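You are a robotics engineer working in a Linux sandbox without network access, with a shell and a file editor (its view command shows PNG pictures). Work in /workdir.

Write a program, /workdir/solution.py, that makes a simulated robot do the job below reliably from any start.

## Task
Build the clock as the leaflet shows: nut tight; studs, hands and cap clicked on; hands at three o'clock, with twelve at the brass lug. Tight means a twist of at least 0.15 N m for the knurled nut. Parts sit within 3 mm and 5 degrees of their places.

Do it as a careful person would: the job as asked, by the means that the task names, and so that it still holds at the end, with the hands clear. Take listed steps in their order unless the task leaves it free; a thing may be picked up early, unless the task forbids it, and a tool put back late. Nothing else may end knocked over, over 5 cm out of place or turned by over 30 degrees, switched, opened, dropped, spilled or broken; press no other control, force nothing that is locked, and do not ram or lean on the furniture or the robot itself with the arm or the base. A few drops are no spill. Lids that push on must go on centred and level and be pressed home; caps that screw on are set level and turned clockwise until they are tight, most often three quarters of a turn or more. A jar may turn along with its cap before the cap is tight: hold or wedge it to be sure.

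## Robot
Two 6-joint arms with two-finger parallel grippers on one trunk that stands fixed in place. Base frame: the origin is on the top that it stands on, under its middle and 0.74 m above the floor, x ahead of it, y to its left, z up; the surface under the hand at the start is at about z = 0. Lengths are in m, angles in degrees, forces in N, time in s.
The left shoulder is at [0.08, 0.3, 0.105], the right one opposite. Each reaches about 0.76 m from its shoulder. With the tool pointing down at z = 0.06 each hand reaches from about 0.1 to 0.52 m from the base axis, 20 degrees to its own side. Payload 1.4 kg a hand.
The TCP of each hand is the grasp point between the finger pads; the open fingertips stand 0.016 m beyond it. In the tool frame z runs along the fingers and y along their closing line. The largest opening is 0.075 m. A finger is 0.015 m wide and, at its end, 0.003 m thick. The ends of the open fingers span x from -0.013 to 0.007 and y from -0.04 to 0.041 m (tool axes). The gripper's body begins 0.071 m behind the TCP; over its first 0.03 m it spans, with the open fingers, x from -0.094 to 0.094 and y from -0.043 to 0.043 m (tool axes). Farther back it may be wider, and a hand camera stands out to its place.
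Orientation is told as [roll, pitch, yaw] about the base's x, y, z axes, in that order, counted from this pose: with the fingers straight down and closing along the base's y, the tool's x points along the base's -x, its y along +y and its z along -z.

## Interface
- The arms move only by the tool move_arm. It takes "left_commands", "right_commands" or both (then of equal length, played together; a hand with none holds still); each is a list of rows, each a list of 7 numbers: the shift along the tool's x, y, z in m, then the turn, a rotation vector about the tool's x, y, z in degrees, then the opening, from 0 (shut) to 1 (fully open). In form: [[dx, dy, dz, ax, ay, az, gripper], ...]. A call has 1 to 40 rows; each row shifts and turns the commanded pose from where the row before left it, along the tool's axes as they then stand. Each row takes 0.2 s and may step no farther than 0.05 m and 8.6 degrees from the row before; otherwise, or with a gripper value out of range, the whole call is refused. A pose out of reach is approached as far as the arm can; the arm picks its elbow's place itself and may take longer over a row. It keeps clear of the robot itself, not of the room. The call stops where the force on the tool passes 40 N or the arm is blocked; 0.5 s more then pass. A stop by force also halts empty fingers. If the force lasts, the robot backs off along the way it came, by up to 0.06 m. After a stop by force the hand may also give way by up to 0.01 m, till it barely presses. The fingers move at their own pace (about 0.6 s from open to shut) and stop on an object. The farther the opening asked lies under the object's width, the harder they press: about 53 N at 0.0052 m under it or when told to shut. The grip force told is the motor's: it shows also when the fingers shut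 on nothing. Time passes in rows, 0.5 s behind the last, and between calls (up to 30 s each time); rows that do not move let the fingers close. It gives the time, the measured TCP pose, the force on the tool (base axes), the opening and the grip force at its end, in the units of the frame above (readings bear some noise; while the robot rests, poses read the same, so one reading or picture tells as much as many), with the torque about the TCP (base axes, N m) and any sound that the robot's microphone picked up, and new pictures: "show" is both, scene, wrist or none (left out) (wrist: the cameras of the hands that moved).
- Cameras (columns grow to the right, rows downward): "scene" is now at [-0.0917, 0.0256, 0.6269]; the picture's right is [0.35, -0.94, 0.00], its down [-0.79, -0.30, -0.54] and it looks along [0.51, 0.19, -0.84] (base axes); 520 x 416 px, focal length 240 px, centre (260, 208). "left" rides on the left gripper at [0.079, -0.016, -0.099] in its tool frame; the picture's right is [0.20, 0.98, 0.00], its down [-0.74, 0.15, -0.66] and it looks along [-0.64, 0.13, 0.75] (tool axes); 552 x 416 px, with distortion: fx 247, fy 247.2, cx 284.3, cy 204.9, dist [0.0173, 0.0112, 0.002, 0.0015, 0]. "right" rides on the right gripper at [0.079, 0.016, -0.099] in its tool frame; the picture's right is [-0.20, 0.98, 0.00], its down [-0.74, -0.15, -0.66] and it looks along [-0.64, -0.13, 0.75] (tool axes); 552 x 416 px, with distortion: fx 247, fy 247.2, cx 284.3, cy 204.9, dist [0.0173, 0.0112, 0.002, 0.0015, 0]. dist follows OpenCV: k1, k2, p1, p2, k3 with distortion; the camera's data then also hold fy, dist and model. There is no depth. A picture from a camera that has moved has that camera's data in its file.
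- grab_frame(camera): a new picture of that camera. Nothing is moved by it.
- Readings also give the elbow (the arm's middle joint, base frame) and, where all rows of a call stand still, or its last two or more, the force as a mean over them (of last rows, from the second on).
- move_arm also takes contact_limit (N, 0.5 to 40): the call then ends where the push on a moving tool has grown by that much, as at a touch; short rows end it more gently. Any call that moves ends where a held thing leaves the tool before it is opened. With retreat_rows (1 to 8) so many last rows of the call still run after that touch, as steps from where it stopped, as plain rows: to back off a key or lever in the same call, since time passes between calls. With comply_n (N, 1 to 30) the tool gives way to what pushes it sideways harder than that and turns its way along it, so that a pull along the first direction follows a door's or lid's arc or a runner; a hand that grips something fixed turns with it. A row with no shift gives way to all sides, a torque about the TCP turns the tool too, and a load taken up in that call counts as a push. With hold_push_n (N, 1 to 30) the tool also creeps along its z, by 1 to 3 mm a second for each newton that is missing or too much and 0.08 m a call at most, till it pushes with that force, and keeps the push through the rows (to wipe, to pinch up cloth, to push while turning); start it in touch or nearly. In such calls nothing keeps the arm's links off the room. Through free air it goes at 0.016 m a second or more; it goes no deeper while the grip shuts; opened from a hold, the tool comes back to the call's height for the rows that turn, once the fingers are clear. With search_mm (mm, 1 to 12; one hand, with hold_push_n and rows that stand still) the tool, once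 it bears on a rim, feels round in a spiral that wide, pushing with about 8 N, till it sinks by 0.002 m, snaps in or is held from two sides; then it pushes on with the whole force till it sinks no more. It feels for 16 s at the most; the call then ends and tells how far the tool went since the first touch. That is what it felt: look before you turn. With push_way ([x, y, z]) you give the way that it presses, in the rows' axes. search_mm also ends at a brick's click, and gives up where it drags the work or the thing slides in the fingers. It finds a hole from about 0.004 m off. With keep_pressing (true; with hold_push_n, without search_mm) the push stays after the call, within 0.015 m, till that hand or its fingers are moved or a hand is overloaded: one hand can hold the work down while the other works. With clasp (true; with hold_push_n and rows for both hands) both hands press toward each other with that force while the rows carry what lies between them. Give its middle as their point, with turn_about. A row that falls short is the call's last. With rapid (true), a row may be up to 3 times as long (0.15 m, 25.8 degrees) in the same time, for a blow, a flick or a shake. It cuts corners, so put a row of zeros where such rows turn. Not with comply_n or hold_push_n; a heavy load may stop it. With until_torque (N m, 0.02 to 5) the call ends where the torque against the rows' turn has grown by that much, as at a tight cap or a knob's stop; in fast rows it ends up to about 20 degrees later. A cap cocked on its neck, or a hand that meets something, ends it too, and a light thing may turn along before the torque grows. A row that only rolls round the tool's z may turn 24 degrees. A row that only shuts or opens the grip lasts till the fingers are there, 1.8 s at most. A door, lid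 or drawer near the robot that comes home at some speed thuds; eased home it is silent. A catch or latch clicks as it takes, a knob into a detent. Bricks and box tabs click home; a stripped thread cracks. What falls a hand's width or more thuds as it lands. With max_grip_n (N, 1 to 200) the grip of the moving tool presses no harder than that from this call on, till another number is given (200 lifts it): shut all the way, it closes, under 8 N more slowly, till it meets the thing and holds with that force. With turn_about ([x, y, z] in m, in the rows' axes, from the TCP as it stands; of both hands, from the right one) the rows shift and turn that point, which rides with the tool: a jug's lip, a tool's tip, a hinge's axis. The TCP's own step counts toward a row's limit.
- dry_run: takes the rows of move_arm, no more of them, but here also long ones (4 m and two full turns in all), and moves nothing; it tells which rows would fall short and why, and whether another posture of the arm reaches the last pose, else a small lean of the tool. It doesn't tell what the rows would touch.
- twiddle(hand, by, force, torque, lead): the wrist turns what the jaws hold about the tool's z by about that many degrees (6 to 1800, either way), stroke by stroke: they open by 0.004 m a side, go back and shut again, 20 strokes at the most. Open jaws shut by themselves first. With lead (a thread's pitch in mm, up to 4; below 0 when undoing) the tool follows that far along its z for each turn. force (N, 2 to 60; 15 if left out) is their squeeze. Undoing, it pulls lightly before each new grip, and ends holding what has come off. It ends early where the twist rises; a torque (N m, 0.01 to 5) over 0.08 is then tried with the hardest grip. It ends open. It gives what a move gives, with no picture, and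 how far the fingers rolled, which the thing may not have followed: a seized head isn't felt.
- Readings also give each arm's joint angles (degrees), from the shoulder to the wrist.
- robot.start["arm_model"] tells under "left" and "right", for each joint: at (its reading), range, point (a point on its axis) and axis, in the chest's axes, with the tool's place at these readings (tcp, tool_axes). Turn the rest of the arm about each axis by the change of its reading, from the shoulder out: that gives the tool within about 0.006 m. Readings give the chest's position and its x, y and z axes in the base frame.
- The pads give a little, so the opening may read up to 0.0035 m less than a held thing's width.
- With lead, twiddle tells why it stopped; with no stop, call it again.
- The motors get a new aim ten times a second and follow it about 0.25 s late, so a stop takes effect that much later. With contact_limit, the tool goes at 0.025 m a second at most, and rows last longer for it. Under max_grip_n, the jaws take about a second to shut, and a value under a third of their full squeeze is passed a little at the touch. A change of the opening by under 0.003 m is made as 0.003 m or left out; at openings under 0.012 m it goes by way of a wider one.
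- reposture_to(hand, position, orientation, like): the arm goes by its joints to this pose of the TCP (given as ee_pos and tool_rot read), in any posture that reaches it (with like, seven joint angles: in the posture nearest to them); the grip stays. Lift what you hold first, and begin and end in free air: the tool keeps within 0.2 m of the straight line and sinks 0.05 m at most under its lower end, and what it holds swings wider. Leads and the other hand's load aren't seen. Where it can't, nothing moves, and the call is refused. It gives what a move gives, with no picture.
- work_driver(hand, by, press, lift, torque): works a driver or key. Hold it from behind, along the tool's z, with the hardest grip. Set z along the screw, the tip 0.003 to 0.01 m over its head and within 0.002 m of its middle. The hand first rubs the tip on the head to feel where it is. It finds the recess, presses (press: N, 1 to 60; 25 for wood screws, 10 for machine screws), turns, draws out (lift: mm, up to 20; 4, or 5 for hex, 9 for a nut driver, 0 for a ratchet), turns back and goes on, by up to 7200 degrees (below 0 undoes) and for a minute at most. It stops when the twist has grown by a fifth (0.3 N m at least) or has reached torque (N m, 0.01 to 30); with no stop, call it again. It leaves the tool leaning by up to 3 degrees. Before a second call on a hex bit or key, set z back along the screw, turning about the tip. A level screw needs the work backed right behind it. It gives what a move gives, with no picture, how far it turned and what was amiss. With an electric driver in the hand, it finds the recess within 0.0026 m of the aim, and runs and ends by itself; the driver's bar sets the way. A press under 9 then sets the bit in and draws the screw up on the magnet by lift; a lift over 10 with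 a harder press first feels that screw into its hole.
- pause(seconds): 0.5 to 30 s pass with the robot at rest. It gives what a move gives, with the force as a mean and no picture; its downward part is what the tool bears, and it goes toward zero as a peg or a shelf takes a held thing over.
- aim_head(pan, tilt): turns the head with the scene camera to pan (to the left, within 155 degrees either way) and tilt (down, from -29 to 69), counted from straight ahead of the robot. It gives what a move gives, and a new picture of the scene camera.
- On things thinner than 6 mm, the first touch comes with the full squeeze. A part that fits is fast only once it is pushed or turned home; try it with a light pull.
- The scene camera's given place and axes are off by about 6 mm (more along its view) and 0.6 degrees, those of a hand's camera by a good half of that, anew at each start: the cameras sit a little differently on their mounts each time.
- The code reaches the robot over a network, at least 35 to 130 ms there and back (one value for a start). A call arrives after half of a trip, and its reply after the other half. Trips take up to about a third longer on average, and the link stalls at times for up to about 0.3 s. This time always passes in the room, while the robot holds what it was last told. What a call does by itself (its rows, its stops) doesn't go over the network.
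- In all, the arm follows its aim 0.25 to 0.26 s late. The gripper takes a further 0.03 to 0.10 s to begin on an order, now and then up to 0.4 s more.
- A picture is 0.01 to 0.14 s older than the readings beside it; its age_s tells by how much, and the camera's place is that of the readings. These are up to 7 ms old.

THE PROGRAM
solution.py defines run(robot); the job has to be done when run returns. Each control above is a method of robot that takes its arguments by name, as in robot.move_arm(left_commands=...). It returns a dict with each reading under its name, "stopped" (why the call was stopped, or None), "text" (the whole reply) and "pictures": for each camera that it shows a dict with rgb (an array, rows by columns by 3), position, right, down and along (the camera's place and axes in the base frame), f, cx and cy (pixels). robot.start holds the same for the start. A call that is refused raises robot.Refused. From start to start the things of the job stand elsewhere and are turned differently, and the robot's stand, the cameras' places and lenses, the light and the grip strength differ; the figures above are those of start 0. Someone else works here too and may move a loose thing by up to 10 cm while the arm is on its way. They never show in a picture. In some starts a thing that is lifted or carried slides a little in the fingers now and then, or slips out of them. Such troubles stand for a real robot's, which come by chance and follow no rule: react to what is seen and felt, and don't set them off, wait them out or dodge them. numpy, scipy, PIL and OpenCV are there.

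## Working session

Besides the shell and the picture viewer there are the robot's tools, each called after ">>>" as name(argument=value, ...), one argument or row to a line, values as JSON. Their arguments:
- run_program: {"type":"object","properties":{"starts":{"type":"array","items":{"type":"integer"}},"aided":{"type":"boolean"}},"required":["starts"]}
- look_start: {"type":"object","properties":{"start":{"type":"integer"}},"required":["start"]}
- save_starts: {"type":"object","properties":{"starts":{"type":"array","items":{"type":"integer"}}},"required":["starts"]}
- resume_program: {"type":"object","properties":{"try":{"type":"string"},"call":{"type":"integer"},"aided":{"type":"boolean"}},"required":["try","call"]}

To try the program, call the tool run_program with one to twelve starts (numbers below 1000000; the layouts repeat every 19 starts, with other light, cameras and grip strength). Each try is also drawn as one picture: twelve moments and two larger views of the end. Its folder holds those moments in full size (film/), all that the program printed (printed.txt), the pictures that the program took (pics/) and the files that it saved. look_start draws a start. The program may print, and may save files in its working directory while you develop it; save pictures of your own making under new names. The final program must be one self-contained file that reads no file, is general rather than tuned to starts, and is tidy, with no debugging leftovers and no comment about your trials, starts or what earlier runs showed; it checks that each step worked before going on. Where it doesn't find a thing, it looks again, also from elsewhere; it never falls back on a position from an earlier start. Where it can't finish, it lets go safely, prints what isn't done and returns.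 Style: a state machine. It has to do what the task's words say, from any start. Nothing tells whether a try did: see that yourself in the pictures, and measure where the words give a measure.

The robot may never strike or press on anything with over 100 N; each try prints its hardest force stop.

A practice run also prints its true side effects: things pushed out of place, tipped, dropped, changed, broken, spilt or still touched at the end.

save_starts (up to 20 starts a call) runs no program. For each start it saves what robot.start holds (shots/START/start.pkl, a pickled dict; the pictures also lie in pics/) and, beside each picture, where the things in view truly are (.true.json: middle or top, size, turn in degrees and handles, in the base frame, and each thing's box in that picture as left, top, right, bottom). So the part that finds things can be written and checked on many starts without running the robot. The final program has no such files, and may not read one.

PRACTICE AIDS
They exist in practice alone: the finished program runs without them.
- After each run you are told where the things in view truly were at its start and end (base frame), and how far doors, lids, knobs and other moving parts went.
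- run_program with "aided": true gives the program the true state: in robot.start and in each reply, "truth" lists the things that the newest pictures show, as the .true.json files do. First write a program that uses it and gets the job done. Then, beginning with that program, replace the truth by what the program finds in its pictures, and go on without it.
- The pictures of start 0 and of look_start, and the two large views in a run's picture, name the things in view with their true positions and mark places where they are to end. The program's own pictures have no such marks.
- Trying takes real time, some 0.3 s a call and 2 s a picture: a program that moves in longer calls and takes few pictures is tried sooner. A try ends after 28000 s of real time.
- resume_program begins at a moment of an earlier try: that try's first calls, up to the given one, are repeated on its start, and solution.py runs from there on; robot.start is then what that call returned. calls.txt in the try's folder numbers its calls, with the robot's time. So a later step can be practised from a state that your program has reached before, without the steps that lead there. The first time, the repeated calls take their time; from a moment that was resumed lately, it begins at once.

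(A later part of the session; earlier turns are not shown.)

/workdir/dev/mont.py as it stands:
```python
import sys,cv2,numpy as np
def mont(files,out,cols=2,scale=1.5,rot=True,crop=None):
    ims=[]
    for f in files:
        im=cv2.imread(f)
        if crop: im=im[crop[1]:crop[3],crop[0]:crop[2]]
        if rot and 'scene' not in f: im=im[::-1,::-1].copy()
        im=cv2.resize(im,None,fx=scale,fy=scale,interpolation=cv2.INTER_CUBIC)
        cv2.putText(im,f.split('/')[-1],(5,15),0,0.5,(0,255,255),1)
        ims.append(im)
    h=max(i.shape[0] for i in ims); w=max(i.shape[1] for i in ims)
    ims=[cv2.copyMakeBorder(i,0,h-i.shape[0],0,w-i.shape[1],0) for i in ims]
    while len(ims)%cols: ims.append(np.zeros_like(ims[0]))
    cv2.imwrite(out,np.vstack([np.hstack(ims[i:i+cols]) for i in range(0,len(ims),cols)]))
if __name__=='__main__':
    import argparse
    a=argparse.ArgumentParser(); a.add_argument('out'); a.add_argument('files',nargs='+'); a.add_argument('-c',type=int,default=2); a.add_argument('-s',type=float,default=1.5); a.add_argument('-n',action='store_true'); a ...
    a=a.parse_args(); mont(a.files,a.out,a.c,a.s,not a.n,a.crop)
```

View /workdir/runs/070_start159/film.png

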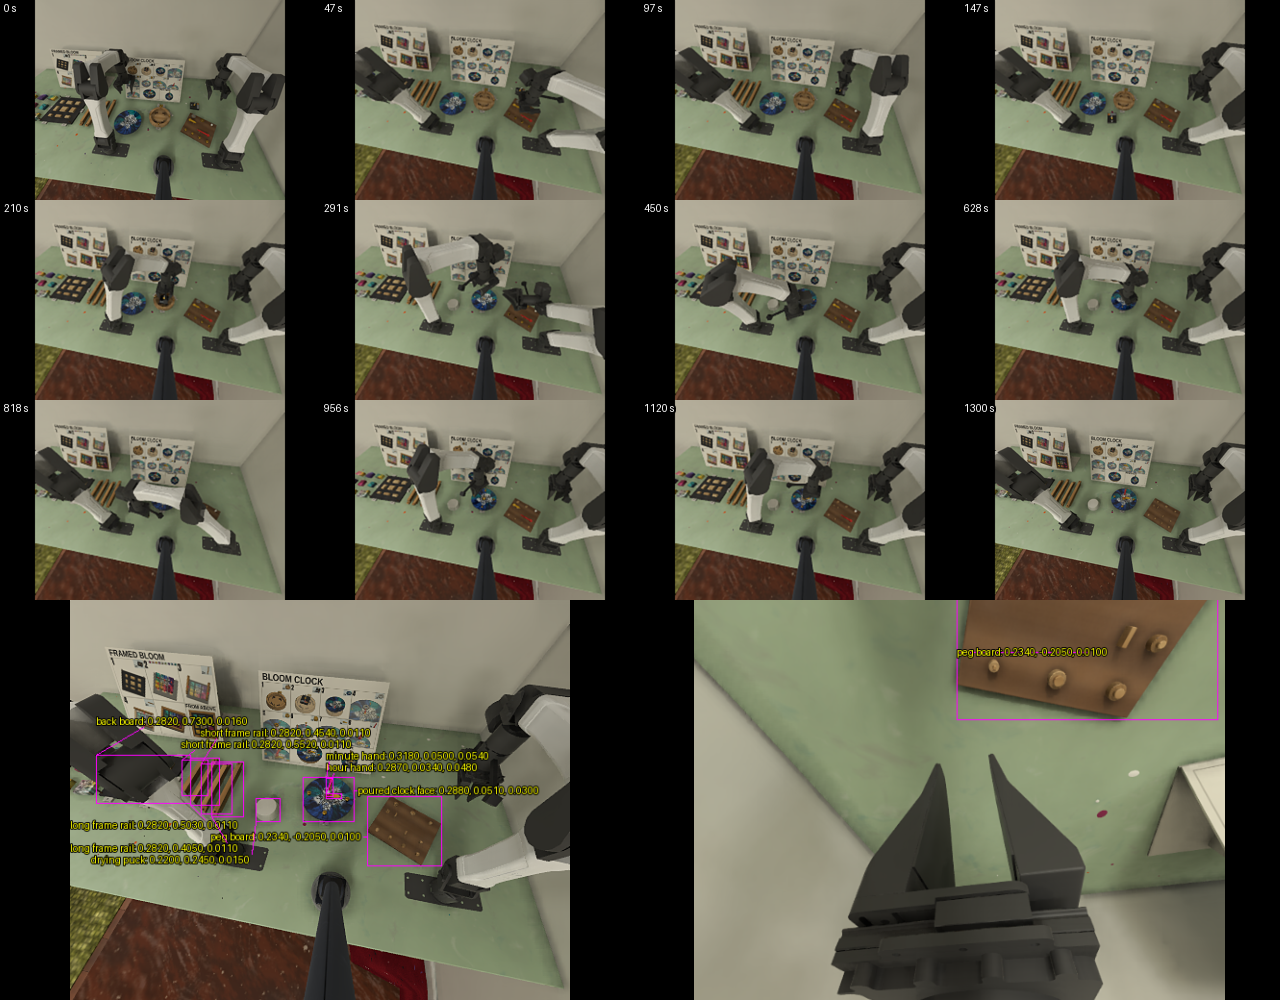

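```bash
cd /workdir; cat src/e_bench.py; cat /tmp/p6.py; cat dev/build.sh
```

```text
# ---------------------------------------------------------------- the work bench: keeping clear, and getting about

POSTS = {**{name: [(0, 0, part.width / 2, 11)] for name, part in PARTS.items()},
         'case': [(0, 0, 73, RIM + 1), (95, 0, 30, 9)] + [(x, y, 5, PIN_TOP + 1) for x, y in PINS],
         'board': [(0, 0, 88, 8)] + [(x, y, 30, 8) for x in (-66, 66) for y in (-58, 58)]
         + [(*part.stock[:2, 3] / MM, 5, 24) for part in PARTS.values() if part.stock is not None],
         'movement': [(-4, 0, 43, 17), (0, 0, 6, 54)], 'face': [(0, 0, 86, 9)], 'washer': [(0, 0, 14, 4)],
         'hour hand': [(x, 0, 8, 7) for x in range(0, 37, 12)], 'minute hand': [(x, 0, 8, 7) for x in range(0, 61, 12)],
         'stand': [(0, 0, 44, STAND_TOP + 1)], 'leaflet': []}
"""Upright cylinders (x, y, radius, top) round each thing."""
GRIP_ROOM = 16 * MM
LAYING_DIP, LAYING_HEIGHT = 9 * DEG, 49 * MM


class Bench:
    """Both arms, and the places of the things on the table."""

    def __init__(self, robot):
        self.robot = robot
        self.left, self.right = Arm(robot, 'left'), Arm(robot, 'right')
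        self.places = {}
        self.fitted = []

    @property
    def case(self):
        return self.places['case']

    def other(self, arm):
        return self.right if arm is self.left else self.left

    def things(self):
        return {**self.places, **{name: self.case @ PARTS[name].seat for name in self.fitted}}

    def posts(self, without=()):
        """Upright cylinders (x, y, radius, top) round the things on the table."""
        return np.array([(*carry(pose, (x * MM, y * MM, 0))[:2], radius * MM, pose[2, 3] + top * MM)
                         for name, pose in self.things().items() if name not in without
                         for x, y, radius, top in POSTS[name]]).reshape(-1, 4)

    def ground(self, point):
        """The height of the flat top under a point."""
        if 'face' in self.fitted and norm((point - self.case[:3, 3])[:2]) < 0.085:
            return FACE_TOP * MM
        x, y, _ = carry(inverse(self.places['board']), point)
        return BOARD_TOP * MM if abs(x) < 0.09 and abs(y) < 0.0815 else 0.0

    def headroom(self, arm, joints):
        """How far the hand and forearm keep from what is tall: the leaflet, the wall and the robot itself."""
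        hand, forearm, upper = arm.hull(joints)
        moving = np.vstack([hand, forearm[:4]])
        trunk = np.array([(0, 0, 0.05, 1), (*arm.pivots[0, :2], 0.065, 0.15),
                          (*self.other(arm).pivots[0, :2], 0.08, 0.2)])
        gaps = [post_gaps(moving, trunk), ball_gaps(hand, upper[1:]), (moving[:, 1] - moving[:, 3] + 0.43).min()]
        if 'leaflet' in self.places:
            x, y, z = carry(inverse(self.places['leaflet']), moving[:, :3]).T
            outside = np.maximum.reduce([0.34 * z - 0.94 * x, abs(y) - 0.21, z - 0.265])
            spare = np.array([12] * 4 + [40] * 2 + [12] * 2 + [40] * 5) * MM
            gaps.append((outside - moving[:, 3] - spare).min())
        return min(gaps)

    def clearance(self, arm, joints, without=()):
        """The same, with the table, the things on it, and the other kit that lies beyond the face's stand."""
        hand = arm.hull(joints).hand
        floor = np.clip(hand[:, 1] + hand[:, 3] - self.places['stand'][1, 3] - 0.095, 0, 0.032)
        return min(self.headroom(arm, joints), post_gaps(hand, self.posts(without)),
                   (hand[:, 2] - hand[:, 3] - floor)[1:].min())

    def ease(self, arm, tools, without=()):
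        """How much room the arm has at these poses, in mm from things or degrees from its joints' limits."""
        least = 15.0
        for tool in tools:
            joints = arm.posture(tool)
            if arm.leeway(joints) < 3 * DEG or arm.has_declined(tool):
                return -1.0
            least = min(least, 2 * (arm.leeway(joints) / DEG - 3), self.clearance(arm, joints, without) / MM - 2)
        return least

    def aloft(self, arm, tool, height=0.0):
        """A posture with the fingertips at least this high above their place in a pose, leaning out if it is far."""
        tip = tip_of(tool)
        for lean in np.arange(0, 51, 5) * DEG:
            joints = arm.posture(shift(z=max(0, height - tip[2])) @ leaning(tool, arm.bearing(tip), lean))
            if arm.leeway(joints) > 2.5 * DEG:
                return joints
        return None

    def travel(self, arm, tool, hang=0.0):
        """Go to a pose: high enough over what lies on the way, and drawing the arm in to pass what is tall."""
        goal = self.aloft(arm, tool)
        if goal is None:
            raise Setback('the %s hand cannot reach the place' % arm.side)
        way = np.array([tip_of(arm.tool_at(joints)) for joints in np.linspace(arm.joints, goal, 14)])
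        posts = self.posts()
        near = (np.linalg.norm(way[:, None, :2] - posts[:, :2], axis=2) < posts[:, 2] + 0.07).any(0)
        height = posts[near, 3].max(initial=0.03) + hang + 0.016
        first, last = (joints if raised is None else raised for joints, raised in
                       ((arm.joints, self.aloft(arm, arm.tool, height)), (goal, self.aloft(arm, tool, height))))

        def room(via):
            stops = [first, *via, last]
            return min(0, *(self.headroom(arm, joints)
                            for leg in zip(stops, stops[1:]) for joints in np.linspace(*leg, 12)))

        inward = [arm.drawn_in(first), arm.drawn_in(last)]
        via = max(([], inward[:1], inward[1:], inward), key=lambda via: round(room(via), 3))
        log('travel', arm.side, 'via', len(via), 'room', room(via) / MM, 'height', height / MM)
        stops = [first] * int(way[0, 2] < height - 0.004) + via + [last] * int(way[-1, 2] < height - 0.004)
        arm.swing(*stops, goal)
        arm.way_out = [goal, last]

    def park(self, arm):
        yaw, reach = (70 * DEG, 0.25) if arm is self.left else (-5 * DEG, 0.22)
        goal = upright(arm.pivots[0] * [1, 1, 0] + reach * level(yaw) + 0.13 * UP, yaw)
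        if norm(arm.tool[:3, 3] - goal[:3, 3]) > 0.03:
            self.travel(arm, goal)

    def viewpoint(self, arm, point, height, turned=0.0, back=0.0):
        """A pose to look at a point from, the camera turned about it from the arm's bearing; or None."""
        lean = 0.0
        if arm.cramped(point):
            point, lean = point + 0.045 * level(arm.bearing(point)), -30 * DEG
        for extra, short in product(np.array([0, 30, -30, 60, -60, 90, -90, 120, -120]) * DEG, (0, 0.04)):
            yaw = arm.bearing(point) + turned + extra
            tool = upright((*(point[:2] - (back + short) * level(yaw)[:2]), height), yaw, lean)
            joints = self.aloft(arm, tool)
            if joints is not None and self.clearance(arm, joints) > 0.004 and not arm.has_declined(tool):
                return tool
        return None

    def view(self, arm, point, height, turned, back):
        """A picture of a point from such a viewpoint, or None where the arm cannot get there."""
        tool = self.viewpoint(arm, point, height, turned, back)
        if tool is None:
            return None
        self.park(self.other(arm))
        arm.set_grip(FULL_OPENING, wait=False)
        with suppress(OutOfReach):
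            self.travel(arm, tool)
        return arm.look()

    # -- planning

    def grasps(self, arm, name, place, lean=0.0):
        """Tool poses in the frame of a part by which the arm can take it from this place; the movement's spindle."""
        hold, possible = (21, self.reaches) if name == 'movement' else (PARTS[name].hold, self.can_take)
        for yaw in (0, np.pi) if name in HANDS else arm.bearing(place[:3, 3]) + ROLLS - heading(place):
            grasp = upright((0, 0, hold * MM), yaw, lean)
            if possible(arm, name, place @ grasp):
                yield grasp

    def reaches(self, arm, name, tool):
        """Whether the arm can bring a part down to a pose, with the edge of the gripper's body clear of things."""
        edge = np.c_[carry(tool, Arm.BODY_EDGE), np.zeros(len(Arm.BODY_EDGE))]
        return post_gaps(edge, self.posts([name])) > 0.01 and self.ease(arm, [tool, shift(z=0.03) @ tool], [name]) > 1

    def can_take(self, arm, name, tool):
        """Whether the arm reaches a pose, with room for its open fingers right down to the ground."""
        fingers = [(finger.corners[:, None] + finger.corners).reshape(-1, 3) / 2
                   for finger in fingertips(PARTS[name].width * MM + GRIP_ROOM)]
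        points = carry(tool, np.vstack(fingers))
        points[:, 2] += self.ground(tip_of(tool)) + 5 * MM - points[:, 2].min()
        return (post_gaps(np.c_[points, np.zeros(len(points))], self.posts([name])) > 3 * MM
                and self.reaches(arm, name, tool))

    def fitting_grasp(self, name, place):
        """The grasp by which the left hand can take a part from this place to its seat, or None."""
        if name not in POINTED:
            return next(self.grasps(self.left, name, place), None)
        grasp = upright((-4 * MM * (name == 'movement'), 0, PARTS[name].hold * MM), 0)
        return grasp if self.can_take(self.left, name, place @ grasp) else None

    def free_spots(self, name):
        """Places on the table within reach of both hands, the freest first."""
        grid = np.array(list(product(np.arange(0.12, 0.45, 0.005), np.arange(-0.2, 0.2, 0.005), [0])))
        posts = self.posts([name])
        room = (np.linalg.norm(grid[:, None, :2] - posts[:, :2], axis=2) - posts[:, 2]).min(1)
        reach = np.maximum(*(np.linalg.norm((grid - arm.pivots[0])[:, :2], axis=1) - most
                             for arm, most in ((self.left, 0.41), (self.right, 0.44))))
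        merit = np.minimum(room, 0.075) + 0.15 * np.minimum(np.linalg.norm(grid, axis=1), 0.25) - (reach > 0)
        for _ in range(4):
            spot = grid[merit.argmax()]
            merit[np.linalg.norm(grid - spot, axis=1) < 0.025] = -1
            yield spot

    def can_put(self, arm, name, place, grasp):
        """Whether the arm can put a part down at a place on the table, clear of the other things."""
        outline = carry(place, np.vstack([solid.corners for solid in PARTS[name].model]))
        return (post_gaps(np.c_[outline, np.zeros(len(outline))], self.posts([name])) > 0.012
                and self.can_take(arm, name, place @ grasp))

    def handover_place(self, arm, name, grasp):
        """Where the arm can put a part down so that the left hand can take it on to its seat, or None."""
        for spot, roll in product(self.free_spots(name), ROLLS):
            place = frame(spot) @ turn(z=arm.bearing(spot) + roll - heading(grasp @ frame(axes=TOOL_DOWN)))
            if self.can_put(arm, name, place, grasp) and self.fitting_grasp(name, place) is not None:
                return place
        return None

    def roomier_place(self, arm, name, grasp):
        """Where the arm can put a part down farther from its shoulder, close by if it can; or None."""
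        place = self.places[name]
        for far, aside in product((0.16, 0.145, 0.19), ROLLS[:7]):
            spot = arm.pivots[0] * [1, 1, 0] + far * level(arm.bearing(place[:3, 3]) + aside)
            roomier = frame(spot) @ turn(z=heading(place))
            if abs(spot[1]) < 0.34 and spot[0] > 0.14 and self.can_put(arm, name, roomier, grasp):
                return roomier
        return self.handover_place(arm, name, grasp)

    def plan_pick(self, name):
        """The arm and grasp to take a part with, and where to put it down if it cannot go straight to its seat."""
        place = self.places[name]
        if name in LIES and tilt(place) > 45 * DEG:
            return self.plan_righting(name)
        cramped = [arm for arm in (self.right, self.left) if arm.cramped(place[:3, 3])]
        for arm, lean in product(cramped, np.array([-38, -30]) * DEG):
            for grasp in self.grasps(arm, name, place, lean):
                roomier = self.roomier_place(arm, name, grasp)
                if roomier is not None:
                    return arm, grasp, roomier
        grasp = self.fitting_grasp(name, place)
        if grasp is not None:
            return self.left, grasp, None
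        for lean, arm in product(np.array([0, 10, -10, 20, -20, 28, 36, 45]) * DEG, (self.right, self.left)):
            for grasp in self.grasps(arm, name, place, lean):
                handover = self.handover_place(arm, name, grasp)
                if handover is not None:
                    return arm, grasp, handover
        if name in HANDS and place[2, 3] < self.ground(place[:3, 3]) + 5 * MM:
            return self.plan_by_blade(name)
        raise Setback('the %s lies out of reach' % name)

    def plan_by_blade(self, name):
        """The same for a hand whose hub is not to be got at."""
        for skew, lean, along, yaw, arm in product((0, 20, -20, 36, -36), (0, 12, -12, 24, 36), BLADES[name][1],
                                                   (0, 180), (self.left, self.right)):
            grasp = upright((along * MM, 0, 1.8 * MM), (yaw + skew) * DEG, lean * DEG)
            if self.can_take(arm, name, self.places[name] @ grasp):
                handover = self.handover_place(arm, name, squared(grasp))
                if handover is not None:
                    log('by blade', arm.side, skew, lean, along, yaw)
                    return arm, grasp, handover
        raise Setback('the %s lies out of reach' % name)

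    def plan_righting(self, name):
        """The same for a toppled part. Taken with the fingers leaning back from its top and put down with them
        leaning forward, it tips over toward upright. Where it lies badly for that, it is first moved as it lies."""
        def possible(arm, tool, lean):
            return self.can_take(arm, name, tool) and self.headroom(arm, arm.posture(tool)) > 0.07 * np.sin(abs(lean))

        place = self.places[name]
        middle, top = carry(place, middle_of(name)), np.arctan2(place[1, 2], place[0, 2])
        inverted = tilt(place) > 160 * DEG
        tipping = [(-32, 45, 0)] if inverted else [(-25, 35, 0), (-15, 40, 0)]
        moving = [(lean, lean, across) for lean in (0, 12, -12, 24) for across in (0, 90, -90, 180)]
        for (lean, final, across), arm in product(np.radians(tipping + moving), (self.left, self.right)):
            for yaw in arm.bearing(middle) + ROLLS if inverted else [top + across]:
                tool = upright(middle, yaw, lean) @ shift(z=3 * MM)
                for spot, roll in product(self.free_spots(name), ROLLS) if possible(arm, tool, lean) else ():
                    put = upright(spot + 10 * MM * UP, arm.bearing(spot) + roll + across, final) @ shift(z=3 * MM)
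                    if possible(arm, put, final):
                        log('righting', arm.side, lean / DEG, final / DEG, across / DEG, yaw / DEG, spot / MM, roll / DEG)
                        return arm, inverse(place) @ tool, put @ inverse(tool) @ place
        raise Setback('the %s has toppled where no hand gets at it' % name)

    def plan_face(self, attempt):
        """How to carry the face by its rim: the arm, its side, its yaw and dip there, and its yaw at the case.
        Every second attempt comes from another side, where there is one."""
        face, plans = self.places['face'], []
        turned = wrap(heading(self.case) - heading(face), np.pi / 2)
        for arm, side, yaw in product((self.right, self.left), (1, -1), np.arange(-120, 141, 3) * DEG):
            laying = rim_pinch(self.case @ shift(z=LAYING_HEIGHT + 0.012), yaw + turned, LAYING_DIP, side)
            room = self.ease(arm, [laying, laying @ shift(z=-0.03), shift(z=0.045) @ laying], ['case', 'face'])
            for dip in np.array([14, 19, 24, 28, 33, 38]) * DEG if room > 0 else ():
                pinch = rim_pinch(face, yaw, dip, side)
                raised, before = rim_raised(face, yaw, dip, side), pinch @ shift(z=-0.035)
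                tools = [pinch, before, raised, shift(z=0.07) @ before, shift(z=0.06) @ raised]
                ease = min(room, self.ease(arm, tools, ['face', 'stand']))
                if ease > 0:
                    plans.append((dip / DEG - ease, (arm, side, yaw, dip, yaw + turned)))
        log('face plans', [(round(c), p[0].side, p[1], *np.degrees(p[2:]).round().astype(int).tolist()) for c, p in sorted(plans, key=lambda plan: plan[0])[:4]])
        if not plans:
            raise Setback('no hand can carry the face to the case')
        distinct = []
        for _, plan in sorted(plans, key=lambda each: each[0]):
            if all(plan[:2] != other[:2] or abs(plan[2] - other[2]) > 14 * DEG for other in distinct):
                distinct.append(plan)
        return distinct[attempt // 2 % len(distinct)]

    def plan_push(self, tips, yaw):
        """An arm, and its poses with the back of a finger at these points, facing along yaw."""
        for lean, arm, side in product(np.arange(0, 41, 8) * DEG, (self.left, self.right), (1, -1)):
            tools = [leaning(upright(tip, yaw + side * np.pi / 2), arm.bearing(tip), lean) for tip in tips]
            if self.ease(arm, tools, ['face', 'case']) > 0:
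                return arm, tools
        raise Setback('no hand gets to the rim of the face')

    def watching(self, arm, point):
        """A pose from which the arm can watch the other one work at a point."""
        busy = np.vstack(self.other(arm).hull(self.other(arm).joints))
        for back, turned in product((0.04, 0.07, 0.1), ROLLS[:7]):
            yaw = arm.bearing(point) + turned
            tool = upright(point - back * level(yaw) + 0.145 * UP, yaw)
            joints = self.aloft(arm, tool)
            if (joints is not None and self.clearance(arm, joints) > 0.004
                    and ball_gaps(np.vstack(arm.hull(joints)), busy) > 0.025):
                return tool
        raise Setback('the %s hand has no room to watch' % arm.side)
exec(open('/tmp/an.py').read())
import json,os,sys
from multiprocessing import Pool
def pic_of(f,arm,opening):
    d=json.load(open(f[:-4]+'.json')); d['rgb']=cv2.imread(f)[...,::-1].copy()
    pic=Picture(d); tool=pic.pose@inverse(arm.mount)
    pic.joints=arm.unchain(tool,arm.posture(tool)); pic.opening=opening; return arm.locate(pic)
def test(rig,pic):
    part=PARTS['movement']
    case=rig.see_clock(pic,placed(part.model,rig.case@part.seat)).pose; seat=case@part.seat; sc=placed(clock([]),case)
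    flat=fit_before(pic,part.model,seat,LYING,8,sc)
    out='flat %.2f'%flat.quality
    for yaw in (0,90,180,270):
        g=seat@shift(z=4.5*MM)@turn(*(8*DEG*level(yaw*DEG)))
        f=fit_before(pic,part.model,g,np.array([2,2,2,3,3,2])*POSE_UNITS,8,sc); d=difference(seat,f.pose)/POSE_UNITS
        out+=' | %.2f z%.1f t%.1f'%(f.quality,d[2],norm(d[3:5]))
    return out
def one(d):
    try:
        cks=sorted(glob.glob(d+'/ck_*_INSPECT.pkl'),key=lambda s:int(s.split('_')[-2]))
        job=load(cks[0])
        if job.name!='movement': return None
        n=int(cks[0].split('_')[-2]); rec=pickle.load(open(d+'/rec.pkl','rb'))
        if rec['base']: return None
        withpic=[i+1 for i,c in enumerate(rec['calls']) if c[2]['pictures']]
        files=sorted(f for f in glob.glob(d+'/pics/*.png') if not os.path.basename(f).startswith('000'))
        files.sort(key=lambda f:int(os.path.basename(f).split('_')[0]))
        k=next(i for i,c in enumerate(withpic) if c>n)
        return d[5:]+' '+test(job.rig,pic_of(files[k],job.rig.left,0.05))
    except Exception as e: return None
if __name__=='__main__':
    job=load('runs/071_start153/ck_98_INSPECT.pkl')
    print('BAD',test(job.rig,pic_of('runs/070_start153/pics/104_left.png',job.rig.left,0.05)))
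    ds=[d for d in sorted(glob.glob('runs/0*'))[::-1] if glob.glob(d+'/ck_*_INSPECT.pkl') and os.path.exists(d+'/ck_0_SURVEY.pkl')][:45]
    with Pool(6) as p: r=[x for x in p.map(one,ds) if x]
    print(len(r)); print('\n'.join(r[:14]))
    pickle.dump(r,open('/tmp/p6.pkl','wb'))
#!/bin/bash
# usage: [RESUME=path] [STOP=expr] build.sh [extra.py...]
cd /workdir; (cat src/*.py; echo; echo "RESUME = '$RESUME'"; echo "STOP = lambda job, st: ${STOP:-False}"; cat "$@" /dev/null; cat dev/rec.py) > solution.py; python -c "import ast;ast.parse(open('/workdir/solution.py').read())"
```

```bash
cd /workdir; python dev/mont.py /tmp/m159.png runs/070_start159/pics/{849,855,859,868,914,917}_left.png -c 3 -s 1; cat /tmp/an.py; cat dev/rec.py; ls runs/071_start153 | head -30; sed -n 70,110p runs/070_start153/calls.txt | cut -c1-200
```

```text
import pickle,re,numpy as np,glob
exec(''.join(open(f).read() for f in sorted(glob.glob('/workdir/src/*.py')))+"\nRESUME='';STOP=None\n"+open('/workdir/dev/rec.py').read())
class R: 
    Refused=Exception
ROBOT=R(); ROBOT.truth={}
def load(p): return _U(open(p,'rb')).load()[0]

# ---- development recorder
import pickle, traceback, os
np.set_printoptions(suppress=True, linewidth=200, precision=2)
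_LOG, _CALLS, _FITS, _MOVES = [], [], [], []
_BASE = [0]
def ncall(): return _BASE[0] + len(_CALLS)
def log(*a):
    _LOG.append('[%d] ' % ncall() + ' '.join(('%.2f' % x) if isinstance(x, float) else str(x) for x in a))
def pp(pose):
    return '%s %s' % ((pose[:3, 3] / MM).round(1), Rotation.from_matrix(pose[:3, :3]).as_euler('xyz', degrees=True).round(1))
def true_pose(name, i=0):
    t = ROBOT.truth[name][i]
    return frame(np.r_[t['centre'][:2], t['foot_top_z'][0]]) @ turn(z=t['yaw'] * DEG)
def truth(name):
    return [(t['centre'], t['yaw'], t['tilt'], t['foot_top_z']) for t in ROBOT.truth.get(name, [])]
def state(arm, tag=''):
    r = arm.reply; s = arm.side
    log(tag, s, 'tip', (tip_of(arm.tool) / MM).round(1), 'F', r[s + '_force'], 'T', r[s + '_ft_torque'], 'open %.1f' % (r[s + '_opening'] / MM), r[s + '_finger_force'])
class Recorder:
    def __init__(self, robot):
        self._r = robot; self.start = robot.start; self.Refused = robot.Refused; self.truth = {}; self._see(robot.start)
    def _see(self, reply):
        names = {}
        for t in reply.get('truth') or []: names.setdefault(t['name'], []).append(t)
        self.truth.update(names)
    def __getattr__(self, name):
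        def call(**kw):
            reply = getattr(self._r, name)(**kw); self._see(reply)
            slim = {k: v for k, v in reply.items() if k != 'pictures'}
            slim['pictures'] = {c: {k: v for k, v in p.items() if k != 'rgb'} for c, p in (reply.get('pictures') or {}).items()}
            _CALLS.append((name, kw, slim))
            extra = [l for l in reply.get('text', '').split('\n') if l and not l.startswith(('heard: none', 'time_s', 'left_', 'right_', 'chest', 'head pan', 'stopped: None', 'stops so far', 'left joints allow', 'right joints allow'))]
            if extra and name not in ('grab_frame', 'aim_head'): log('  ~', name, ' | '.join(extra)[:330])
            return reply
        return call
_fit_model = fit_model
def fit_model(picture, solids, guess, spread, *a, **k):
    fit = _fit_model(picture, solids, guess, spread, *a, **k)
    _FITS.append(dict(call=picture.call, pose=picture.pose, cover=[c.astype(np.float32) for c in picture.cover] , solids=solids, guess=guess, spread=spread, a=a, k=k, fit=fit))
    return fit
_init = Picture.__init__
def _new_init(self, data):
    _init(self, data); self.call = ncall()
Picture.__init__ = _new_init
_LOOKS = {}
_arm_look = Arm.look
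def _new_look(self):
    p = _arm_look(self); _LOOKS[ncall()] = dict(pose=p.pose, cover=[c.astype(np.float32) for c in p.cover], tool=self.tool, opening=self.opening); return p
Arm.look = _new_look
_NAMES = {'washer': 'washer', 'nut': 'knurled nut', 'hour hand': 'hour hand', 'minute hand': 'minute hand', 'cap': 'centre cap', 'movement': 'clock movement', 'face': 'poured clock face', 'case': 'clock case', 'board': 'peg board'}
def near(name, pose):
    ts = ROBOT.truth.get(_NAMES.get(name, 'hour stud'), [])
    if not ts: return ''
    t = min(ts, key=lambda t: norm(np.array(t['centre'][:2]) - pose[:2, 3])); return 'T<%s %s %s %s>' % ((np.array(t['centre']) * 1000).round(), t['yaw'], t['tilt'], (np.array(t['foot_top_z']) * 1000).round())
log_arm = state
class _P(pickle.Pickler):
    def persistent_id(self, o):
        if o is ROBOT: return 'robot'
        if isinstance(o, type) and o.__name__ in ('Job', 'Rig', 'Arm', 'Calibration'): return o.__name__
        if isinstance(o, dict) and 'pictures' in o and 'time_s' in o: return ('reply', {k: v for k, v in o.items() if k != 'pictures'})
    def reducer_override(self, o):
        if type(o).__name__ in ('Job', 'Rig', 'Arm', 'Calibration'): return object.__new__, (type(o),), o.__dict__
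        return NotImplemented
class _U(pickle.Unpickler):
    def persistent_load(self, i): return ROBOT if i == 'robot' else i[1] if isinstance(i, tuple) else globals()[i]
def log_state(job, st):
    log('=====', st.name, job.name, 't=%.0f' % max(a.reply['time_s'] for a in (job.rig.left, job.rig.right)))
    with open('ck_%d_%s.pkl' % (ncall(), st.name), 'wb') as f: _P(f).dump((job, st.name, ncall(), ROBOT.truth))
    open('log.txt', 'w').write('\n'.join(_LOG) + '\n')
    if STOP and STOP(job, st): raise KeyboardInterrupt
_run = run
def run(robot):
    global ROBOT
    ROBOT = Recorder(robot)
    try:
        if RESUME:
            job, st, _BASE[0], known = _U(open(RESUME, 'rb')).load(); ROBOT.truth = {**known, **ROBOT.truth}; job.run(State[{'TURN_FACE': 'CHECK_FACE'}.get(st, st)])
        else: _run(ROBOT)
    except KeyboardInterrupt: pass
    except Exception: log(traceback.format_exc()); print(traceback.format_exc()[-600:])
    open('log.txt', 'w').write('\n'.join(_LOG) + '\n')
    seen = {}
    for f in _FITS: f['fit'] = tuple(f['fit']); f['solids'] = seen.setdefault(id(f['solids']), (f['solids'], [tuple(s) for s in f['solids']]))[1]
    pickle.dump(dict(base=_BASE[0], calls=_CALLS, fits=_FITS, looks=_LOOKS, start={k: v for k, v in robot.start.items() if k != 'pictures'}), open('rec.pkl', 'wb'))
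def log_loss(job):
    rig, arm = job.rig, job.arm
    try:
        arm.look()
        log('TRUTH', job.name, truth(_NAMES.get(job.name, 'hour stud')))
    except Setback as e: log('again', e)
calls.txt
ck_0_SURVEY.pkl
ck_100_CHOOSE.pkl
ck_100_FIND.pkl
ck_102_LIFT_FACE.pkl
ck_111_LAY_FACE.pkl
ck_144_CHECK_FACE.pkl
ck_146_CHOOSE.pkl
ck_146_PICK.pkl
ck_25_CHOOSE.pkl
ck_25_FIND.pkl
ck_27_PICK.pkl
ck_3_CALIBRATE.pkl
ck_43_HAND_OVER.pkl
ck_50_EXAMINE.pkl
ck_50_PICK.pkl
ck_72_SET_ON.pkl
ck_94_LET_GO.pkl
ck_98_INSPECT.pkl
film
film.png
log.txt
pics
printed.txt
rec.pkl
solution.py
70 147.9 s grab_frame
71 149.1 s move_arm
72 150.4 s move_arm
73 151.2 s move_arm
74 152.1 s move_arm
75 152.1 s grab_frame
76 153.4 s move_arm
77 154.8 s move_arm
78 155.6 s move_arm
79 156.8 s move_arm
80 157.6 s move_arm
81 159.0 s move_arm
82 160.0 s move_arm
83 161.0 s move_arm
84 161.1 s grab_frame
85 164.1 s move_arm
86 164.2 s grab_frame
87 174.9 s move_arm
88 182.6 s move_arm
89 182.7 s grab_frame
90 184.5 s move_arm
91 186.3 s move_arm
92 187.1 s move_arm
93 188.9 s move_arm
94 190.3 s move_arm
95 192.7 s move_arm
96 196.4 s move_arm
97 202.1 s move_arm
98 202.2 s grab_frame
99 203.1 s move_arm
100 203.9 s move_arm
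101 204.7 s move_arm
102 204.8 s grab_frame
103 205.7 s move_arm
104 206.5 s move_arm
105 206.6 s grab_frame
106 207.5 s move_arm
107 208.3 s move_arm
108 209.1 s move_arm
109 209.9 s move_arm
110 210.7 s move_arm
```

View /tmp/m159.png

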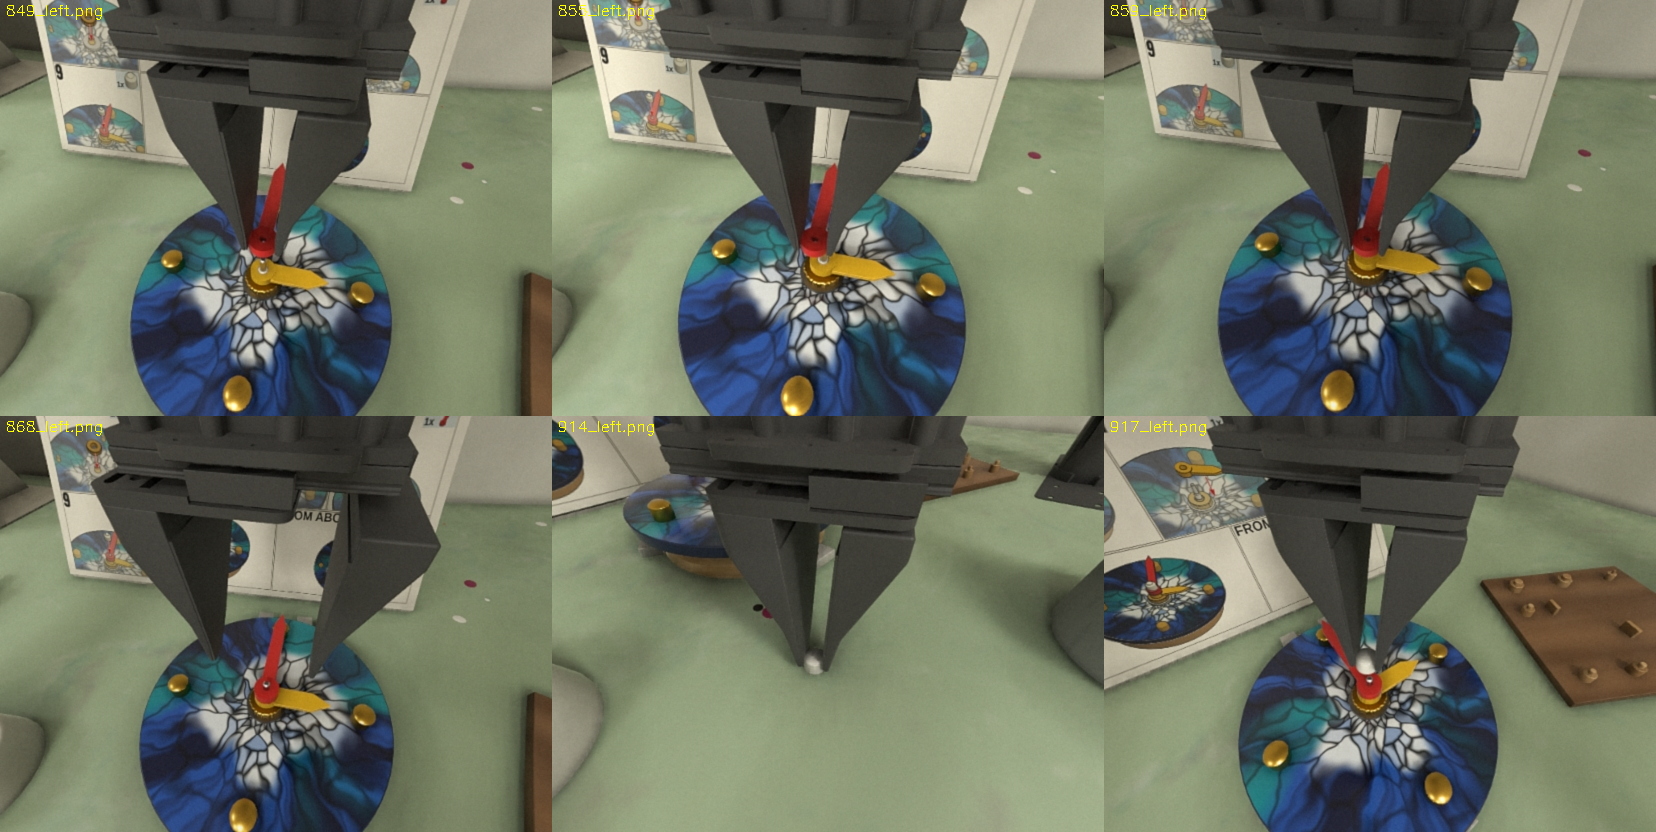

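```bash
cd /workdir; grep -h "Setback" runs/0[4-7]*/printed.txt | sed 's/[0-9]\+/N/g' | sort | uniq -c | sort -rn | head -50; cat src/c_models.py | sed -n 1,165p
```

```text
     35 Setback: the stud at N has toppled where no hand gets at it.
     30 Setback: the stud at N had toppled and has been turned over.
     29 Setback: dropped on purpose.
     18 Setback: the movement lies out of reach.
     12 Setback: put at a cramped place.
     11 Setback: the washer is not to be found.
     11 Setback: the face is not to be found.
      9 Setback: the stud at N is not where it lay.
      9 Setback: the cap is not where it lay.
      9 Setback: the cap had toppled and has been turned over.
      8 Setback: the left hand cannot reach the place.
      6 Setback: the cap lies out of reach.
      5 Setback: the stud at N lies out of reach.
      5 Setback: the right hand cannot reach the place.
      5 Setback: the movement is not to be found.
      5 Setback: the left hand was stopped in row N (left hand): the held thing left the tool.
      5 Setback: the fingers did not close on the stud at N.
      4 Setback: the nut lies out of reach.
      3 Setback: the right hand was stopped in row N (right hand): the arm was blocked (arm near the robot's body).
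      3 Setback: the movement is not where it lay.
      3 Setback: the minute hand is not where it lay.
      2 Setback: the right hand was stopped in row N (right hand): the held thing left the tool.
      2 Setback: the nut has toppled where no hand gets at it.
      2 Setback: the fingers did not close on the hour hand.
      2 Setback: the face has not gone down over the pins.
      1 Setback: the washer does not sit at its place.
      1 Setback: the stud at N does not come to rest where it should.
      1 Setback: the nut is not where it lay.
      1 Setback: the minute hand has been moved.
      1 Setback: the hour hand does not go on.
      1 Setback: the fingers did not close on the cap.
      1 Setback: the cap has toppled where no hand gets at it.

# ---------------------------------------------------------------- what the things look like (sizes in mm)

PAINT = {name: np.array(rgb, float) for name, rgb in dict(
    table=(118, 135, 103), wood=(132, 109, 69), wall=(104, 93, 60), floor=(100, 80, 50), dark=(44, 33, 22),
    grey=(120, 122, 109), brass=(112, 85, 24), black=(42, 43, 38), blue=(28, 54, 76), hole=(30, 33, 27),
    board=(83, 65, 43), edge=(60, 56, 38), white=(155, 159, 142), steel=(85, 89, 78), red=(145, 43, 35),
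    yellow=(165, 138, 40), orange=(134, 91, 46), mirror=(60, 62, 56)).items()}

FLOOR, GUIDE_TOP, RIM, FACE_TOP, PIN_TOP = 10, 19, 26, 34, 41
BOARD_TOP, STAND_TOP = 7, 30
COLLAR_TOP, SLEEVE_TOP, SHAFT_TOP = 45, 52, 63
PINS = [(64, 0), (0, -64), (-64, 0), (0, 64)]
FINGERTIP = 15


def sheet(outline, z):
    return np.c_[outline, np.full(len(outline), z)] * MM


def prism(outline, low, high):
    return np.vstack([sheet(outline, low), sheet(outline, high)])


def ring(radius, x=0.0, y=0.0):
    angles = np.linspace(0, 2 * np.pi, 96 if radius > 20 else 32, endpoint=False)
    return np.c_[x + radius * np.cos(angles), y + radius * np.sin(angles)]


def oblong(x0, x1, y0, y1, pieces=1):
    corners = np.array([(x0, y0), (x1, y0), (x1, y1), (x0, y1)], float)
    return np.linspace(corners, np.roll(corners, -1, 0), pieces, endpoint=False, axis=1).reshape(-1, 2)


def cylinder(radius, low, high, x=0.0, y=0.0):
    return prism(ring(radius, x, y), low, high)


def domed(radius, low, shoulder, top_radius, top, x=0.0, y=0.0):
    return np.vstack([cylinder(radius, low, shoulder, x, y), sheet(ring(top_radius, x, y), top)])


def block(x0, x1, y0, y1, low, high):
    return prism(oblong(x0, x1, y0, y1), low, high)


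def placed(solids, pose):
    return [solid._replace(corners=carry(pose, solid.corners)) for solid in solids]


def untraced(solids):
    return [solid._replace(traced=False) for solid in solids]


def clock_hand(paint, length, shoulder, half_width):
    outline = np.array([(0, -half_width), (shoulder, -half_width), (length, 0), (shoulder, half_width),
                        (0, half_width)])
    return [Solid(prism(outline, 2, 4.7), paint), Solid(cylinder(8, 0, 6), paint)]


CLAMPS = ([Solid(sheet(oblong(70, 112, -13, 13), 2.5), 'brass')]
          + [Solid(sheet(oblong(84, 116, 12.8 * side, 28.8 * side), 7.5), 'grey') for side in (-1, 1)]
          + [Solid(carry(turn(z=angle * DEG), sheet(oblong(73, 89, -16, 16), 7.5)), 'grey')
             for angle in (60, 180, 300)])
TUB = [Solid(cylinder(72, 0, RIM), 'wall', False), Solid(sheet(ring(60), RIM), 'floor', False)]
GUIDES = [Solid(block(x0 * along - 4, 36.2 * along - 4, y0 * across, 32.2 * across, FLOOR + 0.6, GUIDE_TOP), 'dark')
          for along in (-1, 1) for across in (-1, 1) for x0, y0 in ((32.6, 15.2), (20.8, 28.6))]
RIM_BAND = [Solid(sheet(np.vstack([ring(72), [(72, 0), (56.7, 0)], ring(56.7)[::-1]]), RIM), 'wood', convex=False)]
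CASE_PINS = [Solid(domed(2.8, RIM, PIN_TOP - 0.5, 1.8, PIN_TOP + 0.5, x, y), 'brass') for x, y in PINS]
CASE = CLAMPS + TUB + GUIDES + RIM_BAND + CASE_PINS
BOARD_OUTLINE = oblong(-90, 90, -81.5, 81.5, 6)
BOARD = [Solid(sheet(BOARD_OUTLINE, 0), 'edge', traced=False, convex=False),
         Solid(sheet(BOARD_OUTLINE, BOARD_TOP), 'board', convex=False)]
MOVEMENT_BOX = [Solid(block(-35.45, 27.4, -27.5, 27.5, 0.4, 16), 'black'),
                Solid(sheet(np.array([(25.7, 0), (15.2, 7.3), (15.2, -7.3)]), 16), 'white'),
                Solid(sheet(oblong(-33.6, -19.2, -12.3, 24.8), 16), 'grey'),
                Solid(sheet(oblong(-33.6, -19.2, -24.8, -12.3), 16), 'orange')]
SPINDLE = [Solid(cylinder(4.75, 16, 34.8), 'brass'), Solid(cylinder(3.25, 34.8, 41.6), 'white'),
           Solid(cylinder(2, 41.6, 52.9), 'steel')]
MOVEMENT = MOVEMENT_BOX + SPINDLE
FACE = ([Solid(cylinder(85, 0, 8), 'blue')] + [Solid(sheet(ring(3.6, x, y), 8), 'hole') for x, y in PINS]
        + [Solid(sheet(ring(20), 8), 'white', False), Solid(sheet(ring(5.3), 8), 'hole')])
WASHER = [Solid(sheet(ring(13.8), 3), 'mirror')]
NUT = [Solid(cylinder(11.3, 0, 6), 'brass')]
STUD = [Solid(domed(6.8, 0, 8.8, 5.5, 10), 'brass')]
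HOUR_HAND = clock_hand('yellow', 42, 30, 6)
MINUTE_HAND = clock_hand('red', 68, 55.5, 4.5)
CAP = [Solid(domed(6.2, 0, 6.7, 5.1, 8.3), 'white')]

Part = namedtuple('Part', 'model width hold stock seat ledges probe')
"""width: between the fingers; hold: of the fingertips above its bottom; stock: its place on the peg board;
seat: its place in the case; ledges: heights above the seat where it can catch on its way down;
probe: how far off the middle it is sure to rest on the first ledge."""
PARTS = {
    'movement': Part(MOVEMENT, 56, 3, None, at(0, 0, FLOOR), (9,), 0),
    'face': Part(FACE, 8, 2, None, at(0, 0, RIM), (), 0),
    'washer': Part(WASHER, 28, -3, at(-60, 58.8, 16), at(0, 0, FACE_TOP), (29, 18, 11), 8),
    'nut': Part(NUT, 23, -1, at(0, 58.8, 16), at(0, 0, 37), (26, 15), 7),
    **{'stud at %d' % hour: Part(STUD, 14, 3, at(x, -61.4, 16), at(*pin, FACE_TOP), (7,), 4.5)
       for hour, x, pin in zip((12, 3, 6, 9), (-66, -22, 22, 66), PINS)},
    'hour hand': Part(HOUR_HAND, 16, 1.5, at(-70, 18.4, 16), at(0, 0, COLLAR_TOP, -90), (18, 7), 5),
    'minute hand': Part(MINUTE_HAND, 16, 1.5, at(60, -21.4, 16, 180), at(0, 0, SLEEVE_TOP), (11,), 4.5),
    'cap': Part(CAP, 12, 2.5, at(60, 58.8, 16), at(0, 0, 58), (5,), 3.5)}
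HANDS = ('hour hand', 'minute hand')
BLADES = {'hour hand': (12, [22]), 'minute hand': (9, [24, 46])}
"""The width of a hand's blade, and how far from the hub the fingers can take it."""
POINTED = ('movement', *HANDS)
STUDS = tuple(name for name, part in PARTS.items() if part.model is STUD)
LIES = {'nut': (0, [88]), 'cap': (2.3, [88, 139, 180]), **dict.fromkeys(STUDS, (3.1, [88, 180]))}
"""The parts that can topple: the radius of the bore that marks their underside, and the tilts they can rest at."""


def middle_of(name):
    return UP * max(solid.corners[:, 2].max() for solid in PARTS[name].model) / 2


def toppled(name, point, yaw, tip):
    """The pose of a part with its middle above a point of a flat top, tipped by this angle toward yaw."""
    pose = turn(z=yaw) @ turn(y=tip) @ frame(-middle_of(name))
    return frame(point - UP * carry(pose, PARTS[name].model[0].corners)[:, 2].min()) @ pose


def resting(name, place):
    """The pose of a part on a flat top: a hand tips over until its point touches."""
    droop = {'hour hand': 3.5 * DEG, 'minute hand': 2 * DEG}.get(name, 0.0)
    return levelled(place) @ shift(z=8 * MM * droop) @ turn(y=droop)


def clock(fitted):
    """The case with these parts on it."""
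    def seated(name):
        return placed(PARTS[name].model, PARTS[name].seat) if name in fitted else []

    def spindle(index, low):
        piece = placed(SPINDLE, PARTS['movement'].seat)[index]
        return [piece._replace(corners=np.maximum(piece.corners, (-1, -1, low * MM)))]

    if 'face' not in fitted:
        return CLAMPS + TUB + GUIDES + RIM_BAND + seated('movement') + CASE_PINS
    solids = seated('face')
    for name, (x, y) in zip(STUDS, PINS):
        solids += seated(name) or [Solid(domed(2.8, FACE_TOP, PIN_TOP - 0.5, 1.8, PIN_TOP + 0.5, x, y), 'brass')]
    solids += seated('washer') + (seated('nut') or spindle(0, 37 if 'washer' in fitted else FACE_TOP))
    solids += seated('hour hand') or spindle(1, COLLAR_TOP)
    return solids + seated('minute hand') + (seated('cap') or spindle(2, 58 if 'minute hand' in fitted else 0))


def fingertips(opening):
    """The ends of both fingers, in the tool frame."""
    corners = [(6.5, 0, 13.5), (5, 0, 15), (-5.4, 0, 15), (6.5, 2.4, 13.5), (5, 2.4, 15), (-5.4, 2.4, 15),
               (6.5, 0, -10), (-26.8, 0, -10), (5.9, 7, -10), (-26.8, 9, -10)]
    return [Solid(np.array([(x, side * (opening / 2 / MM + 0.2 + y), z) for x, y, z in corners]) * MM, 'black')
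            for side in (-1, 1)]


def gripper_shape(opening, tips=True):
    """Convex pieces of the gripper, in the tool frame."""
    pieces = [block(-90, 20, -65, 65, -100, -58)]
    sections = [(-10, -28, 9), (-30, -46, 16), (-60, -60, 27)]
    for side in (-1, 1):
        for pair in zip(sections, sections[1:]):
            pieces.append(np.array([(x, side * (opening / 2 / MM + y), z) for z, far, thick in pair
                                    for x in (7, far) for y in (0, thick)]) * MM)
    return pieces + [solid.corners for solid in fingertips(opening) if tips]
```

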